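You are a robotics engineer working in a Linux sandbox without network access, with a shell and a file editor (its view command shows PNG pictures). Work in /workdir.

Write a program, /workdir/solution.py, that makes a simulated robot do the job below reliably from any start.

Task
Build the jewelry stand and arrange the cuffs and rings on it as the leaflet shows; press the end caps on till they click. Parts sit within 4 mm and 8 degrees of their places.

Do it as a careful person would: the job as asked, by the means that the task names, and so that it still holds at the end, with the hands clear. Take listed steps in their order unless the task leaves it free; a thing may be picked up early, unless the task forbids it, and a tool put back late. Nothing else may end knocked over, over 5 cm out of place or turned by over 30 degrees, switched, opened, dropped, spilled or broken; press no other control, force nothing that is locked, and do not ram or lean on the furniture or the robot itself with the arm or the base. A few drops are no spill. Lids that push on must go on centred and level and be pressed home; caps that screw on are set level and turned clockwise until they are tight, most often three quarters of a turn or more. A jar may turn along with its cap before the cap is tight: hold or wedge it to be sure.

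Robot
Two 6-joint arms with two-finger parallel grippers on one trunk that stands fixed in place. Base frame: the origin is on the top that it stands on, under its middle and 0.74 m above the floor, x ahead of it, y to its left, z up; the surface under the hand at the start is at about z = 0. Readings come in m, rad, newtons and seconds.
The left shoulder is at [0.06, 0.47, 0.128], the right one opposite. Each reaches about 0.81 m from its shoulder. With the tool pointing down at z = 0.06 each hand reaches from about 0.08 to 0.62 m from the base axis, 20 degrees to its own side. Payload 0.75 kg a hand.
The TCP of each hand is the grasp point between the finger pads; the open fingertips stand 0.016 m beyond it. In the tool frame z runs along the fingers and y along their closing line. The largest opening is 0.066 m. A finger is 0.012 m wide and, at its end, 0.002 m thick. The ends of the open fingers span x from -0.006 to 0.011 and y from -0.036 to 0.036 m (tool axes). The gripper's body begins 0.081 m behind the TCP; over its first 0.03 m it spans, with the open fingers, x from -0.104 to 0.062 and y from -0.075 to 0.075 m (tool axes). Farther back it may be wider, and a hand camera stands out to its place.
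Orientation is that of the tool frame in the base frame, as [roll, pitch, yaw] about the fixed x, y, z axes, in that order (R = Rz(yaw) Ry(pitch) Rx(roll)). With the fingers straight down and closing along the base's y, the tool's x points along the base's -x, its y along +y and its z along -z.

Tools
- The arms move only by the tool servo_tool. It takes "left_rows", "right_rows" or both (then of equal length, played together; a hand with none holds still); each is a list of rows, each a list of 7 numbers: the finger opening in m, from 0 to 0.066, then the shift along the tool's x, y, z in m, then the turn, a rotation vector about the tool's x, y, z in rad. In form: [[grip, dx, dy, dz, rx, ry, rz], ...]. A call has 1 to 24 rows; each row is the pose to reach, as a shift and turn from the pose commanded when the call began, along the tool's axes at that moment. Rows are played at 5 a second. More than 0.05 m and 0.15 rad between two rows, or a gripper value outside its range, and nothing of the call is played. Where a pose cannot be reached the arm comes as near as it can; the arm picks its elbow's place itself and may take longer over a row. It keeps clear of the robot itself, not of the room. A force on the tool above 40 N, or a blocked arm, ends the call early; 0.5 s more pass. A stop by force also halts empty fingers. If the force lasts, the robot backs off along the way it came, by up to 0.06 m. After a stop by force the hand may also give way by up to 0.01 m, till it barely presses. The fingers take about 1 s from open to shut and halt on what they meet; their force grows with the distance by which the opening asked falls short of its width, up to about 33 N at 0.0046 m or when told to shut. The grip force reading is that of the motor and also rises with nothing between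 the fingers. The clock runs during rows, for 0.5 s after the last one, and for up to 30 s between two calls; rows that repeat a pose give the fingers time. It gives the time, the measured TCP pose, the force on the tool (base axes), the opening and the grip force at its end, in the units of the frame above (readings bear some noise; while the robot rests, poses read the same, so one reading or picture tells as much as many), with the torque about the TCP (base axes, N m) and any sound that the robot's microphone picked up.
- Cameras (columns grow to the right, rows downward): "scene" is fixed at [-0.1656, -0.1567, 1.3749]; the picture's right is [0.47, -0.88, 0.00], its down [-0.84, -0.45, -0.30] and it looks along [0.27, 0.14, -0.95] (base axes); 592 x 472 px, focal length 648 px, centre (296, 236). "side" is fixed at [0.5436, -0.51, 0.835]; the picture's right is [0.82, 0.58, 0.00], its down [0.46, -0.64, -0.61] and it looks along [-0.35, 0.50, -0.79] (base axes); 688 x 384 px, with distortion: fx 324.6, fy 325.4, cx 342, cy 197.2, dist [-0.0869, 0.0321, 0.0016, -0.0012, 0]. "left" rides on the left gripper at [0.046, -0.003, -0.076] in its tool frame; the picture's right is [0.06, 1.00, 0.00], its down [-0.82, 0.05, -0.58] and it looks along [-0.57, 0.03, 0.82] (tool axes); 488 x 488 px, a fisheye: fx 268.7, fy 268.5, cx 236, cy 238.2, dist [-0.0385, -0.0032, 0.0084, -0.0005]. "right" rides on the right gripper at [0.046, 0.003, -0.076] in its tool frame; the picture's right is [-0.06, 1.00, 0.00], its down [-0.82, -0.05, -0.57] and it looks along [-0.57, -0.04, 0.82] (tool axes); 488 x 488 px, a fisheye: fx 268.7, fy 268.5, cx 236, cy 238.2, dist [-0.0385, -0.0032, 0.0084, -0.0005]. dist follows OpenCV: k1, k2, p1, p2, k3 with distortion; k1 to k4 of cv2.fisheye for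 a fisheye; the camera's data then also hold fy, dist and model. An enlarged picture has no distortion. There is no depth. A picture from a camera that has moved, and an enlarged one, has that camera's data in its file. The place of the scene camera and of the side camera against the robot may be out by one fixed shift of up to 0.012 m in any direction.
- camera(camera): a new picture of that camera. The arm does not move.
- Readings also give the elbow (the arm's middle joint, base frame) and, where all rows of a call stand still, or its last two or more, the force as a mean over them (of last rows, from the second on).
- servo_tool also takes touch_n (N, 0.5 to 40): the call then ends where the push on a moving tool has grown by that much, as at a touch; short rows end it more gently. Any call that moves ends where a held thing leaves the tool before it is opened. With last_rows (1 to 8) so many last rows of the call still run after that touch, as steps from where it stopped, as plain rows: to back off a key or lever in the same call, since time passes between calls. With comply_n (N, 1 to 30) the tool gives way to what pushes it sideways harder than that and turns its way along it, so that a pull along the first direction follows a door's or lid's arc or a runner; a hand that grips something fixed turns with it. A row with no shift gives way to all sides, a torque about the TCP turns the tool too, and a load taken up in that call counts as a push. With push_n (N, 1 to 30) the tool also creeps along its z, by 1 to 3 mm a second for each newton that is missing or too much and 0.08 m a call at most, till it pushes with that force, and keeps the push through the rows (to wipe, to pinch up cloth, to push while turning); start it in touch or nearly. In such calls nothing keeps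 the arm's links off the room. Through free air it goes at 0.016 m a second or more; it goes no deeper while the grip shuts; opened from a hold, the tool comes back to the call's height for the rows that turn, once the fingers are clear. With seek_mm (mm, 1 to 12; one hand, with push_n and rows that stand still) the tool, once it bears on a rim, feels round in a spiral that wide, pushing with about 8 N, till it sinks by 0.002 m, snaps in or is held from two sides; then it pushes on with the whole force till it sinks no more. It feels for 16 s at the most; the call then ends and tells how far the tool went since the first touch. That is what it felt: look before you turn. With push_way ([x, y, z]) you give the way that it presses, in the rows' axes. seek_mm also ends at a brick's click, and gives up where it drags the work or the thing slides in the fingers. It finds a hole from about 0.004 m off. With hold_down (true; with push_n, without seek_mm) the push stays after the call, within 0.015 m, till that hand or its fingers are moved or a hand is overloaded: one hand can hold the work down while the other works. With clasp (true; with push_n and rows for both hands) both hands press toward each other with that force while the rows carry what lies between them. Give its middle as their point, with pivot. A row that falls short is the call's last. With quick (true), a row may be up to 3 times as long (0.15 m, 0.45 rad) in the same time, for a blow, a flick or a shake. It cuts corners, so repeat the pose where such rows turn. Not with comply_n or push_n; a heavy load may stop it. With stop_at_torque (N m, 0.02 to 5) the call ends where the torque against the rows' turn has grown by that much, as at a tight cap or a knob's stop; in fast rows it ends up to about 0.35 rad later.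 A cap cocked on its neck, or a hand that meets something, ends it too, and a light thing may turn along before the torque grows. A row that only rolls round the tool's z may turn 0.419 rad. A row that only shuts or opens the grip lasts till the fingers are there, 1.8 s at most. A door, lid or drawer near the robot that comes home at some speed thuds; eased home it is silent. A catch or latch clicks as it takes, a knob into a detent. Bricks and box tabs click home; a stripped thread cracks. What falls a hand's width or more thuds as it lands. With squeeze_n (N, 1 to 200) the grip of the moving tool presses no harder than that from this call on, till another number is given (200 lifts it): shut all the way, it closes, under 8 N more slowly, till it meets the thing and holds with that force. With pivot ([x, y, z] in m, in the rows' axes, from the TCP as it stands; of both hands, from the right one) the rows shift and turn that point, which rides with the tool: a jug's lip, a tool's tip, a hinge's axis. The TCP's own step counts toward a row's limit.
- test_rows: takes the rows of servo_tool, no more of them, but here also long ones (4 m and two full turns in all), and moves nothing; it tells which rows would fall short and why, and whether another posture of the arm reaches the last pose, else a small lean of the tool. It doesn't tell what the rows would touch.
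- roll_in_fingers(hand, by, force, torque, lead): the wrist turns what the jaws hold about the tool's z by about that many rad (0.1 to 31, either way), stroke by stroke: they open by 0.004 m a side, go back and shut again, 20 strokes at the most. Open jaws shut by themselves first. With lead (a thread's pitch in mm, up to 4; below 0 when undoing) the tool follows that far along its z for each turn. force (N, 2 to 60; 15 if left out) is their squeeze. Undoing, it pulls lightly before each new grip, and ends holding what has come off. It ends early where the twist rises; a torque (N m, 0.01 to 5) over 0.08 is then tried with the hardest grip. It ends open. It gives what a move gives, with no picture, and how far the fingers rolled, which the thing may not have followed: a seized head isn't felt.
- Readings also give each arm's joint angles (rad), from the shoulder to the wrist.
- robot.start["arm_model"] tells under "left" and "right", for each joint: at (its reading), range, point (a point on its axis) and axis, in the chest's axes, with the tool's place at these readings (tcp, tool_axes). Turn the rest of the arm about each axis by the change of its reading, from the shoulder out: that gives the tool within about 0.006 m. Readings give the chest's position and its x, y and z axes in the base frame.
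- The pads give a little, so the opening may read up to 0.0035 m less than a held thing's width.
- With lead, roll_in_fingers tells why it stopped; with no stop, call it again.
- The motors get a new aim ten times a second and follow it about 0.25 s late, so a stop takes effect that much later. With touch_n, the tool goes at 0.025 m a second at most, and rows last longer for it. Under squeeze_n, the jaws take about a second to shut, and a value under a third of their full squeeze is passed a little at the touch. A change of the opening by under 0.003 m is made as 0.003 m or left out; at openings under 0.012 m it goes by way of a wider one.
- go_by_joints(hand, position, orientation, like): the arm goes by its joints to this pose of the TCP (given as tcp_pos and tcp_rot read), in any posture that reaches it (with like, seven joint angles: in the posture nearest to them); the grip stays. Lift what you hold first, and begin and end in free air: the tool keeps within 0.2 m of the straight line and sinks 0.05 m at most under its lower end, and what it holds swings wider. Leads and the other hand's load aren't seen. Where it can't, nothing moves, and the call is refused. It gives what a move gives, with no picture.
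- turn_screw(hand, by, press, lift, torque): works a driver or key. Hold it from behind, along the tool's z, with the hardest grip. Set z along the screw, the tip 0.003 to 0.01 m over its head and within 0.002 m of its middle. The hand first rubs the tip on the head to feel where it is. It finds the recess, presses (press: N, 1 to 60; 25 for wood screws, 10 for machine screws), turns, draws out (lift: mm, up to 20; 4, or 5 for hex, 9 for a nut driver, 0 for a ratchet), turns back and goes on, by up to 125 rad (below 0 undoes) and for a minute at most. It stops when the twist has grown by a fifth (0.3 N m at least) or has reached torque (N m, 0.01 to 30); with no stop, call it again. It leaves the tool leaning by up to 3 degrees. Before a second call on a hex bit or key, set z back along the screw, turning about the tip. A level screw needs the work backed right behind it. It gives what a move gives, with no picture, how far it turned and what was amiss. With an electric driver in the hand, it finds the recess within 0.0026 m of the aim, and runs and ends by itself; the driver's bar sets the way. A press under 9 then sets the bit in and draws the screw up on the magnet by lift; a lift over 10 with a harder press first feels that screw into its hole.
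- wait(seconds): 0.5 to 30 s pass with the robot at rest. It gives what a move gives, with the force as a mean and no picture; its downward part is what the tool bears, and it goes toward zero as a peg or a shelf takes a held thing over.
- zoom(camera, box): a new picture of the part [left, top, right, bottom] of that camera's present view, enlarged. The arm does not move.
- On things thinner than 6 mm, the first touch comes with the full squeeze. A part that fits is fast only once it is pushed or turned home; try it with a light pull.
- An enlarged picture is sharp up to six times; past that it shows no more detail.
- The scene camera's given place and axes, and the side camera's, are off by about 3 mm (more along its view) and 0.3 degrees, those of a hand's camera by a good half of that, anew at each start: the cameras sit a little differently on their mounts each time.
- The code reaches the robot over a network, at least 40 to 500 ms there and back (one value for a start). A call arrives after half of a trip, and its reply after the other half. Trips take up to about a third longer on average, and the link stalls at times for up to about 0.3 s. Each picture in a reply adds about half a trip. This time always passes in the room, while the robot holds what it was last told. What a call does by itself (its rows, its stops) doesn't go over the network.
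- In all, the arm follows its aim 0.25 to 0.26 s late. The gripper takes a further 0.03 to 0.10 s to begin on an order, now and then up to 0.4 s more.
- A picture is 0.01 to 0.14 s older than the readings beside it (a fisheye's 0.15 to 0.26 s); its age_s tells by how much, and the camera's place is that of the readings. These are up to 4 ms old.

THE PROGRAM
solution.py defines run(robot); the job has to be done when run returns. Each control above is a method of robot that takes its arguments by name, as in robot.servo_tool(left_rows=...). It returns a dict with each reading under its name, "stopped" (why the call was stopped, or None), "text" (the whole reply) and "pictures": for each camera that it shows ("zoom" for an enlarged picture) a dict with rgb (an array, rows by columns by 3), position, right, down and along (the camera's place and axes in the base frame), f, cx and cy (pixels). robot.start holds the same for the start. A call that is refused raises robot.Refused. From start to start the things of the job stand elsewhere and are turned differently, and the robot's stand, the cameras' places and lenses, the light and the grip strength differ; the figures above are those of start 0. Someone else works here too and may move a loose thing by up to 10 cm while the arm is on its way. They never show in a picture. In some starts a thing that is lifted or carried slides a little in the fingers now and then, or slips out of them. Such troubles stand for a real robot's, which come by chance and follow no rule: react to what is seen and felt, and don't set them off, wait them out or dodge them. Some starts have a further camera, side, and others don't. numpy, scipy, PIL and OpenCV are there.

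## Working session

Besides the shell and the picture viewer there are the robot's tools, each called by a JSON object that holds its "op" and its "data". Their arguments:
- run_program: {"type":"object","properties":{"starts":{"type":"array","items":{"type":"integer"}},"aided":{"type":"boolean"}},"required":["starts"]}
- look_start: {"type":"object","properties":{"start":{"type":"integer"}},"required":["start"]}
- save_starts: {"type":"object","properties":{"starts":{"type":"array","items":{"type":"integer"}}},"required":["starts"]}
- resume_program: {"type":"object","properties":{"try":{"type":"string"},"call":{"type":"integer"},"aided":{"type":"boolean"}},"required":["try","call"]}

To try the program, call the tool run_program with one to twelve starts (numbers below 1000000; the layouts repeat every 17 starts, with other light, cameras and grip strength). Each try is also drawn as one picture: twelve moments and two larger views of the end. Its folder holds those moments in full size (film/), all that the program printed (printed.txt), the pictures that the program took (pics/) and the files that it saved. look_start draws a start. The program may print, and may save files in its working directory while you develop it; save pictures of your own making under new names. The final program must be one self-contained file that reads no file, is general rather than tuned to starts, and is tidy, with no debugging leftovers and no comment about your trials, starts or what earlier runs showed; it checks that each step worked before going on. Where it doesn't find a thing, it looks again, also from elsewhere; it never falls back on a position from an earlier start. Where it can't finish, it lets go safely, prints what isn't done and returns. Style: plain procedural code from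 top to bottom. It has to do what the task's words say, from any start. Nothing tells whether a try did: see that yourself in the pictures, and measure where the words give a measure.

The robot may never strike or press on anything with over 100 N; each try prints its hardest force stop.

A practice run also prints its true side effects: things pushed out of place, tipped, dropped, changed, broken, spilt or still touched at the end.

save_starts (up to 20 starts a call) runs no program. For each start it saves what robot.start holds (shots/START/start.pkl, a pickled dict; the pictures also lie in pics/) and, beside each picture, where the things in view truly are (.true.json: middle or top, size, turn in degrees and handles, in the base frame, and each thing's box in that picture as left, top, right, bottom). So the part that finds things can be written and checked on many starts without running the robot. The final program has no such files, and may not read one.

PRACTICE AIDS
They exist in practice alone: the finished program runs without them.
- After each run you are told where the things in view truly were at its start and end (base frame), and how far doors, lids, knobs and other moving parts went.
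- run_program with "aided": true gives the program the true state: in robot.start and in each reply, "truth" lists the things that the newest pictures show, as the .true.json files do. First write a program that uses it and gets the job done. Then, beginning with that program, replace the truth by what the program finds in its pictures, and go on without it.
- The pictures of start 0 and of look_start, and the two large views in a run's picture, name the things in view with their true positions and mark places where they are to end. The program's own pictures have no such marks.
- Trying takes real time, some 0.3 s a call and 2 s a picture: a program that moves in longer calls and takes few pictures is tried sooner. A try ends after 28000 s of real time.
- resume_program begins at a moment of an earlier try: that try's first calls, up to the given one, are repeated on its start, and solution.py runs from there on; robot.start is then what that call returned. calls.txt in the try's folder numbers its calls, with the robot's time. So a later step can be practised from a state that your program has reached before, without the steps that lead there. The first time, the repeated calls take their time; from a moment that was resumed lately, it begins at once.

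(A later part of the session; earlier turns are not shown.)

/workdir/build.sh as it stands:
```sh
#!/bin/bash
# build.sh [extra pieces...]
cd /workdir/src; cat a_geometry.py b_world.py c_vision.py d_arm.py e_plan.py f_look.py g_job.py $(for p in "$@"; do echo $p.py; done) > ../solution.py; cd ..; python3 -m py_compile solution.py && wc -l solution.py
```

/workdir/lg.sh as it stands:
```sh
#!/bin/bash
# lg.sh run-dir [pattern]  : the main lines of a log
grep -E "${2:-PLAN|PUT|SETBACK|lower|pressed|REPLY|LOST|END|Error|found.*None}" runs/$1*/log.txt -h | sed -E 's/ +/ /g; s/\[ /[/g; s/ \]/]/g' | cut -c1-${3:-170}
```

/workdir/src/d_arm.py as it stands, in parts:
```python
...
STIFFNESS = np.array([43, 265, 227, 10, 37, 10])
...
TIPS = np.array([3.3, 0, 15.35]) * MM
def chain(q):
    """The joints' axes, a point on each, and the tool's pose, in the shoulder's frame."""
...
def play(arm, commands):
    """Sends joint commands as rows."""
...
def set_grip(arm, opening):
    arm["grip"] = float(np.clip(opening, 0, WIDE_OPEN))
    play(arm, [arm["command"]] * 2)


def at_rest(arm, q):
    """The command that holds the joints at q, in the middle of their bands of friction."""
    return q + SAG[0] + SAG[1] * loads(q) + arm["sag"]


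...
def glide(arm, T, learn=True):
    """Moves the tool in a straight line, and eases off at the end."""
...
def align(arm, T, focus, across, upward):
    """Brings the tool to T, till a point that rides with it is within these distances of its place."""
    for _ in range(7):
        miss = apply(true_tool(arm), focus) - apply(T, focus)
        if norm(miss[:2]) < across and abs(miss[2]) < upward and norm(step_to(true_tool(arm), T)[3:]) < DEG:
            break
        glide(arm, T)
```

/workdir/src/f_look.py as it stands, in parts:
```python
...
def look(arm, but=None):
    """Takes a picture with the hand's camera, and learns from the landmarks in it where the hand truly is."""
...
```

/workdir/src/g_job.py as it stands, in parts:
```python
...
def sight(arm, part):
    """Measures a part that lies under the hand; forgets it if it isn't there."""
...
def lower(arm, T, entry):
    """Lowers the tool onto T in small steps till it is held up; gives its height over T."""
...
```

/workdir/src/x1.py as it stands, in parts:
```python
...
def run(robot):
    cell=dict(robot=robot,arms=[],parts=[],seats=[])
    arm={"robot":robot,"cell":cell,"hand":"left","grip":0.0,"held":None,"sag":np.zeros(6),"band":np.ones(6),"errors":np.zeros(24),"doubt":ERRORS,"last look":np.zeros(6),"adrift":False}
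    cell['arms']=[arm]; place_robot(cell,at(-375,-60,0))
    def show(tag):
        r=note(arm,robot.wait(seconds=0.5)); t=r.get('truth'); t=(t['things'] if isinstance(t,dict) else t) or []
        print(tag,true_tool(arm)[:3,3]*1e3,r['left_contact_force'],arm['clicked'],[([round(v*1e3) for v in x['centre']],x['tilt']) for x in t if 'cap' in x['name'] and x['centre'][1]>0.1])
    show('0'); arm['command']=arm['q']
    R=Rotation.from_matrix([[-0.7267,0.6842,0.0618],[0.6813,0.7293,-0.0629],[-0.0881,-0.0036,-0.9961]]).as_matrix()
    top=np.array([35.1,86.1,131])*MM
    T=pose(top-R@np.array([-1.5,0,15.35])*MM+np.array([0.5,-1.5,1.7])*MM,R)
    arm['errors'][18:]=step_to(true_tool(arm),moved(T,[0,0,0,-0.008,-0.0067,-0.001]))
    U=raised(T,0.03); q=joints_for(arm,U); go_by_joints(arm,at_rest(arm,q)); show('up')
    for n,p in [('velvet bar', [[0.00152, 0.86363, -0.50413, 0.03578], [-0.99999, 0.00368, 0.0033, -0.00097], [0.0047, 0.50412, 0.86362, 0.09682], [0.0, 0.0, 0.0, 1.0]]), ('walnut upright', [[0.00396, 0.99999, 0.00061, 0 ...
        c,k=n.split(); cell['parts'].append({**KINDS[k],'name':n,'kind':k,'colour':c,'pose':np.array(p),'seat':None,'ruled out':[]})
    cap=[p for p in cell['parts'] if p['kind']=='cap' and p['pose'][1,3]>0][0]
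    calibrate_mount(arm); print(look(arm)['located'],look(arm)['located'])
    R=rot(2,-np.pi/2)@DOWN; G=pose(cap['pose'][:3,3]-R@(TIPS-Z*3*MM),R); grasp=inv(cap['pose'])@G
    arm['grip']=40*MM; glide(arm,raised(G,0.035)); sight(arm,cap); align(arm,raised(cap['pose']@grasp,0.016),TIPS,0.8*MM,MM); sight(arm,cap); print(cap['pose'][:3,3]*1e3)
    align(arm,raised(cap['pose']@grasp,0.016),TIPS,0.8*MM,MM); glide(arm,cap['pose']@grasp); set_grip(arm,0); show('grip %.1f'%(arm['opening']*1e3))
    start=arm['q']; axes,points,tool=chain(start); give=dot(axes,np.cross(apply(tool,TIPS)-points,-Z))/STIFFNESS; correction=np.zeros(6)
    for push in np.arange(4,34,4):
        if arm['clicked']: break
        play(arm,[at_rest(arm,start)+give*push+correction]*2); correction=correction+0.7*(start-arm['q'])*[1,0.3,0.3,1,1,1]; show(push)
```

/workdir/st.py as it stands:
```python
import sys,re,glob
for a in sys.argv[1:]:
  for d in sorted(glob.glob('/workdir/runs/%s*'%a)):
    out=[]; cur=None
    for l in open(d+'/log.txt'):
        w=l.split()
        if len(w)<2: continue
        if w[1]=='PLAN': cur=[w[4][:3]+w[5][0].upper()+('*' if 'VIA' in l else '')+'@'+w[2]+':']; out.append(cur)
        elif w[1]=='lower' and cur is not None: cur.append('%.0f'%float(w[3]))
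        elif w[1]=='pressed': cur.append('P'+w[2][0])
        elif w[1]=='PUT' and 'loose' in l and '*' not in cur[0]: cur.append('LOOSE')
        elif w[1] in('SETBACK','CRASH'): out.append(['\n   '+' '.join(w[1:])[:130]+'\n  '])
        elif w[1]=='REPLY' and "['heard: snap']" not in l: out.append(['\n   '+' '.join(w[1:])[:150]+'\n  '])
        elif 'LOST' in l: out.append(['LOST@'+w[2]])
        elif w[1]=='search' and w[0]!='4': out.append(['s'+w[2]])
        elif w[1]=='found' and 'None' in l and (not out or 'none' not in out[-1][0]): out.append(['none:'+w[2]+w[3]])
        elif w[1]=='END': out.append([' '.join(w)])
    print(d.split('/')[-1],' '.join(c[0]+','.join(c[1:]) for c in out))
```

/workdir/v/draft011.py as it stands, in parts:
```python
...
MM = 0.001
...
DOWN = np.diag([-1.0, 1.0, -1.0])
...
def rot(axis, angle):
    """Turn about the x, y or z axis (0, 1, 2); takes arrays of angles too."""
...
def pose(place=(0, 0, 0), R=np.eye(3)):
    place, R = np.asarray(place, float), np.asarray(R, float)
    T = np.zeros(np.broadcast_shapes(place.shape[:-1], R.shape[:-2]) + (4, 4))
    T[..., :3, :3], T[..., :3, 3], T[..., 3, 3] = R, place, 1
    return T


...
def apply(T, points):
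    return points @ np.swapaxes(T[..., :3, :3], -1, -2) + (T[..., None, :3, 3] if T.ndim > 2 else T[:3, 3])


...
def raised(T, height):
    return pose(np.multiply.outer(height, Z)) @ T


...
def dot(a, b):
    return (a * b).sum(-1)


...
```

{"op": "resume_program", "data": {"try": "015_start0", "call": 330, "aided": true}}

```text
start 0: the program ran to its end; ended at 639 s after 43 calls; force stops 0; side effects: jewelry cap1 is still touched; picture: runs/018_start0/film.png
truly, at the start (base frame, m): walnut upright middle [0.299, 0.368, 0.064], turned 59.0 degrees; walnut upright middle [0.433, 0.373, 0.064], turned 38.0 degrees; velvet bar middle [0.36, 0.305, 0.025], turned -90.0 degrees; gold cuff middle [0.356, -0.174, 0.033], turned -170.0 degrees; silver cuff middle [0.269, 0.055, 0.033], turned -164.0 degrees; black cuff middle [0.315, -0.197, 0.033], turned 0.0 degrees; teal cuff middle [0.17, -0.197, 0.028], turned 108.0 degrees; ring cone middle [0.45, -0.12, 0.047], turned -90.0 degrees; ring cone middle [0.45, -0.175, 0.047], turned -90.0 degrees; gold ring middle [0.335, -0.289, 0.014], turned -168.0 degrees; red ring middle [0.446, -0.309, 0.014], turned -136.0 degrees; silver ring middle [0.152, 0.01, 0.005], turned 13.0 degrees; green ring middle [0.173, -0.25, 0.005], turned -41.0 degrees; pink earring dish middle [0.251, 0.257, 0.022], turned -106.0 degrees; brass end cap middle [0.163, 0.239, 0.012], turned 133.0 degrees; brass end cap middle [0.216, 0.347, 0.016], turned 165.0 degrees
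truly, at the end (base frame, m): walnut upright middle [0.41, -0.027, 0.071], turned 90.0 degrees; walnut upright middle [0.404, 0.146, 0.072], turned -90.0 degrees; velvet bar middle [0.405, 0.059, 0.099], turned 94.0 degrees; gold cuff middle [0.356, -0.174, 0.033], turned -170.0 degrees; silver cuff middle [0.269, 0.055, 0.033], turned -164.0 degrees; black cuff middle [0.315, -0.197, 0.033], turned 0.0 degrees; teal cuff middle [0.17, -0.197, 0.028], turned 108.0 degrees; ring cone middle [0.45, -0.12, 0.047], turned -90.0 degrees; ring cone middle [0.45, -0.175, 0.047], turned -90.0 degrees; gold ring middle [0.335, -0.289, 0.014], turned -168.0 degrees; red ring middle [0.446, -0.309, 0.014], turned -136.0 degrees; silver ring middle [0.152, 0.01, 0.005], turned 13.0 degrees; green ring middle [0.173, -0.25, 0.005], turned -41.0 degrees; pink earring dish middle [0.251, 0.257, 0.022], turned -106.0 degrees; brass end cap middle [0.41, -0.027, 0.124], turned -90.0 degrees; brass end cap middle [0.397, 0.146, 0.126], turned -90.0 degrees
0 [ 40.7  94.6 146. ] [0.6, -0.5, 4.5] False [([412, 144, 124], 0)]
up [ 33.3  87.1 174.6] [0.1, 0.1, -0.8] False [([411, 145, 124], 0)]
True True
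[ 35.8  85.5 124.5]
grip 0.0 [ 41.5  82.6 150.2] [2.2, -0.6, 8.2] False [([396, 146, 126], 1)]
4 [ 41.6  82.6 150.4] [-1.8, 1.6, 2.4] False [([396, 146, 126], 1)]
8 [ 42.6  81.4 150. ] [0.8, 0.8, 7.6] False [([397, 144, 126], 0)]
12 [ 44.   82.3 149.8] [3.0, -0.8, 11.7] False [([399, 145, 126], 1)]
16 [ 42.6  83.9 150. ] [2.5, 0.5, 15.3] False [([397, 147, 126], 1)]
20 [ 43.2  83.7 149.8] [4.9, -0.4, 19.1] False [([398, 146, 126], 1)]
24 [ 43.7  83.7 149.8] [4.8, 0.6, 21.8] False [([398, 146, 126], 1)]
28 [ 43.7  83.9 149.7] [6.0, -0.1, 26.4] False [([398, 146, 126], 1)]
32 [ 42.7  84.5 150.1] [5.5, 2.8, 27.8] False [([397, 146, 126], 1)]
```

```bash
cd /workdir && python3 - <<'E'
s=open('src/x1.py').read()
i=s.index("    R=rot(2,-np.pi/2)@DOWN")
s=s[:i]+"""    R=DOWN; G=pose(cap['pose'][:3,3]-R@(TIPS-Z*3*MM),R); grasp=inv(cap['pose'])@G
    arm['grip']=0; glide(arm,raised(G,0.035)); look(arm); align(arm,raised(G,0.016),TIPS,0.8*MM,MM); look(arm);  align(arm,raised(G,0.014),TIPS,0.5*MM,MM)
    lower(arm,raised(G,0.010),0); show('touch')
    def press():
        start=arm['q']; axes,points,tool=chain(start); give=dot(axes,np.cross(apply(tool,TIPS)-points,-Z))/STIFFNESS; correction=np.zeros(6)
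        for push in np.arange(4,34,4):
            if arm['clicked']: break
            play(arm,[at_rest(arm,start)+give*push+correction]*2); correction=correction+0.7*(start-arm['q'])*[1,0.3,0.3,1,1,1]; show(push)
        play(arm, np.linspace(arm["command"], at_rest(arm, arm["q"]), 4)[1:])
    press()
    if arm['clicked']: return
    glide(arm,raised(G,0.035),False); set_grip(arm,34*MM); sight(arm,cap); align(arm,raised(cap['pose']@grasp,0.016),TIPS,0.8*MM,MM); sight(arm,cap); print(cap['pose'][:3,3]*1e3)
    align(arm,raised(cap['pose']@grasp,0.016),TIPS,0.8*MM,MM); glide(arm,raised(cap['pose']@grasp,-0.002)); set_grip(arm,0); show('grip %.1f'%(arm['opening']*1e3))
    press()
"""
open('src/x1.py','w').write(s)
E
./build.sh x1
```

```text
1553 solution.py
```

{"op": "resume_program", "data": {"try": "015_start0", "call": 330, "aided": true}}

```text
start 0: the program ran to its end; ended at 642 s after 45 calls; force stops 0; side effects: none; picture: runs/019_start0/film.png
truly, at the start (base frame, m): walnut upright middle [0.299, 0.368, 0.064], turned 59.0 degrees; walnut upright middle [0.433, 0.373, 0.064], turned 38.0 degrees; velvet bar middle [0.36, 0.305, 0.025], turned -90.0 degrees; gold cuff middle [0.356, -0.174, 0.033], turned -170.0 degrees; silver cuff middle [0.269, 0.055, 0.033], turned -164.0 degrees; black cuff middle [0.315, -0.197, 0.033], turned 0.0 degrees; teal cuff middle [0.17, -0.197, 0.028], turned 108.0 degrees; ring cone middle [0.45, -0.12, 0.047], turned -90.0 degrees; ring cone middle [0.45, -0.175, 0.047], turned -90.0 degrees; gold ring middle [0.335, -0.289, 0.014], turned -168.0 degrees; red ring middle [0.446, -0.309, 0.014], turned -136.0 degrees; silver ring middle [0.152, 0.01, 0.005], turned 13.0 degrees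; green ring middle [0.173, -0.25, 0.005], turned -41.0 degrees; pink earring dish middle [0.251, 0.257, 0.022], turned -106.0 degrees; brass end cap middle [0.163, 0.239, 0.012], turned 133.0 degrees; brass end cap middle [0.216, 0.347, 0.016], turned 165.0 degrees
truly, at the end (base frame, m): walnut upright middle [0.411, -0.027, 0.071], turned 90.0 degrees; walnut upright middle [0.411, 0.144, 0.071], turned -90.0 degrees; velvet bar middle [0.411, 0.058, 0.098], turned 90.0 degrees; gold cuff middle [0.356, -0.174, 0.033], turned -170.0 degrees; silver cuff middle [0.269, 0.055, 0.033], turned -164.0 degrees; black cuff middle [0.315, -0.197, 0.033], turned 0.0 degrees; teal cuff middle [0.17, -0.197, 0.028], turned 108.0 degrees; ring cone middle [0.45, -0.12, 0.047], turned -90.0 degrees; ring cone middle [0.45, -0.175, 0.047], turned -90.0 degrees; gold ring middle [0.335, -0.289, 0.014], turned -168.0 degrees; red ring middle [0.446, -0.309, 0.014], turned -136.0 degrees; silver ring middle [0.152, 0.01, 0.005], turned 13.0 degrees; green ring middle [0.173, -0.25, 0.005], turned -41.0 degrees; pink earring dish middle [0.251, 0.257, 0.022], turned -106.0 degrees; brass end cap middle [0.411, -0.027, 0.124], turned -90.0 degrees; brass end cap middle [0.411, 0.143, 0.123], turned -90.0 degrees
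0 [ 40.7  94.6 146. ] [0.6, -0.5, 4.5] False [([412, 144, 124], 0)]
up [ 32.7  87.4 173.3] [-1.1, 1.0, -0.7] False [([411, 145, 124], 0)]
True True
touch [ 38.9  85.8 147.5] [2.1, -2.0, 5.5] False [([411, 144, 124], 1)]
4 [ 38.5  85.4 147.7] [1.2, 0.5, 3.5] False [([411, 143, 124], 1)]
8 [ 38.5  85.4 147.7] [0.0, 1.3, 4.7] False [([411, 143, 124], 1)]
12 [ 38.7  85.3 147.7] [-1.2, 1.2, 9.3] False [([411, 143, 124], 1)]
16 [ 38.5  84.3 147.7] [-0.3, -0.1, 13.4] False [([411, 142, 124], 1)]
20 [ 38.6  84.5 146.7] [-1.1, 1.0, 16.7] True [([411, 142, 123], 2)]
```

```bash
cd /workdir && python3 st.py 015; ./lg.sh 015_start0 "PUT gold ring|sight.*gold ring|lower 7[0-9][0-9]|LOST" 230 | head -14; ./lg.sh 015_start4 "PUT silver cuff|sight.*silver cuff|lower 5[0-9][0-9]|LOST" 230 | head -16
```

```text
015_start0 uprL@71:-0 uprL@107:-1 barL@140:-1 capL@175:-0,5,PF,5,PF,4,PF capL@284:0,2,PF,1,PF,1,PF cufR*@395:1 cufL@429:1 cufL@467:1 cufR@511:1 cufR@552:1 conR@593:14,12,16,15,2 conR@665:13,1 rinR@709:1,LOOSE rinL@747:-1 rinR@784:2 LOST@794 rinR@828:0 rinR@872:2 disL@917:7,-3 s977 1699 END calls 977 cpu 108 real 1878
015_start4 uprL@64:12,12,12,-0 uprL@148:-1 barL@183:0 capR@226: 
   SETBACK 232 the gold cap isn't where it was
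   capL@237:9,8,7,-0,5,PF,5,PF,5,PF s412 capL@412:0,2,PT cufR@481:2 cufL@517:2,LOOSE cufL@562:1 cufR@602:1 cufR@650:1 conR@692:2 conR@730:2 rinR@764:-0 rinR@799:1 rinR@835:0 LOST@839 LOST@843 rinR@869:-0 disL@910:-2 s965 1482 END calls 965 cpu 98 real 1585
015_start6 uprR@65:1 uprL@97:11,11,-0 barL@149:0 capR@192:0,2,PF,1,PF,1,PF capL@305:-1,4,PF,4,PF,4,PF cufR@416:1 cufR@452:1 cufR@492:1 cufR@526:1 conR@560:1 conR@590:2 rinR@621:-1 rinR@653:10,0 LOST@657 LOST@660 rinR@702:-1 rinR@736:-1 disL@774:-4,LOOSE LOST@780 LOST@783 disL@808:-5,LOOSE disL@837:-4,LOOSE s882 1446 END calls 882 cpu 97 real 1621
1221 lower 705 1.1 of 15 [-41.3 -78.7 48.][1. -0. -15.] err[0.7 1.3 -1.] tilt 1/0
1237 sight 712 gold ring 0.67/0.53 0.79/0.70 moved [-0.6 0.1 0.5 0. -0.1 0.] [-40.4 -349.1 14.][-0. -0. 0.] err[-0.4 -0.1 0.] tilt 0/0
1240 sight 715 gold ring 0.65/0.58 0.74/0.71 moved [-0.5 0.1 -0.4 -0. -0.1 0.] [-40.8 -349. 13.6][-0. -0. 0.] err[-0.8 -0. -0.4] tilt 0/0
1290 lower 743 1.3 of 51 [-40.2 -23. 34.8][-0. 0. -165.] err[-0.2 1. 0.8] tilt 0/0
1294 sight 747 gold ring 0.63/0.55 0.80/0.75 moved [-1.7 -1. -2. -2.1 8.2 -0.1] [-41.9 -24. 32.8][-0. -8. -165.] err[-1.9 0. -1.2] tilt 8/0
1294 PUT gold ring loose [-41.9 -24. 32.8][-0. -8. -165.]
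1322 sight 753 gold ring 0.60/0.54 0.79/0.72 moved [2. 0.9 -1.5 -0.3 -2.4 0.7] [-40. -23.1 31.3][1. -6. -165.] err[0. 0.9 -2.7] tilt 6/0
1328 sight 757 gold ring 0.79/0.72 0.80/0.75 moved [-0.1 0. 0. -0. -0. 0.4] [-40. -23.1 31.3][1. -6. -164.] err[-0. 0.9 -2.7] tilt 6/0
1364 lower 780 -0.8 of 51 [-41.2 -24.7 32.7][0. 0. 180.] err[0.8 0.3 -1.3] tilt 0/1
1368 sight 784 gold ring 0.54/0.52 0.59/0.48 moved [-0.2 -0.2 -0.1 -0. 0. 0.2] [-41.4 -24.9 32.6][0. 0. -180.] err[0.6 1.1 -1.4] tilt 0/0
1368 PUT gold ring seated [-41.4 -24.9 32.6][0. 0. -180.]
1400 look 794 r sup 0.96 len 0.06 LOST corr [-0.1 -0.1 0.1] [0.1 -0. -0.] rest [0.4 -0. -0.1 -0.1 0.8 -0.8]
782 lower 513 1.7 of 45 [36.2 53.1 90.2][0. 0. -90.] err[-0.8 1. 1.2] tilt 0/0
806 sight 523 silver cuff 0.62/0.59 0.50/0.33 0.63/0.61 0.64/0.62 moved [-0.1 0.2 0.2 0.2 0. 0.7] [-162. -101.5 28.4][-0. -0. 126.] err[-0. -0.5 -0.6] tilt 0/0
811 sight 527 silver cuff 0.64/0.60 0.46/0.31 0.65/0.61 0.65/0.62 moved [-0. 0.2 0.4 0.1 0. 0.2] [-162. -101.3 28.8][-0. -0. 126.] err[-0. -0.3 -0.2] tilt 0/0
856 lower 558 1.7 of 45 [36.6 15.4 90.2][-0. 1. 90.] err[-0.5 1.4 1.2] tilt 1/1
860 sight 562 silver cuff 0.60/0.57 0.65/0.59 moved [0.4 -0.5 0.2 0.3 0. 0.2] [36.9 14.9 90.4][-0. 0. 90.] err[-0.1 1. 1.4] tilt 1/1
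860 PUT silver cuff loose [36.9 14.9 90.4][-0. 0. 90.]
865 sight 565 silver cuff 0.67/0.63 0.67/0.63 moved [0. 0. 0.1 0.1 0.1 -0.1] [37. 14.9 90.5][-0. 0. 90.] err[-0.1 1. 1.5] tilt 0/1
873 sight 572 silver cuff 0.62/0.57 0.65/0.59 moved [-0.1 0.3 0.2 0.3 0.1 0.1] [36.9 15.2 90.6][-0. 0. 90.] err[-0.1 1.2 1.6] tilt 0/1
909 lower 598 1.2 of 45 [36.4 16.3 89.7][-0. 1. 90.] err[-0.7 1.4 0.7] tilt 1/1
914 sight 602 silver cuff 0.60/0.57 0.64/0.60 moved [1. -0.2 0.2 0.3 -0.2 0.1] [37.4 16.1 89.9][-1. 0. 90.] err[0.3 0.1 0.9] tilt 1/3
914 PUT silver cuff seated [37.4 16.1 89.9][-1. 0. 90.]
1296 look 839 r sup 0.81 len 0.09 LOST corr [-0.4 -2. 1.1] [0.6 0.2 -0.1] rest [0. 0. -0. 0. 0. 0.]
1300 look 843 r sup 0.87 len 0.05 LOST corr [-0.8 0.3 0.8] [0. 0.1 -0.] rest [0. 0. -0. 0. 0. 0.]
```

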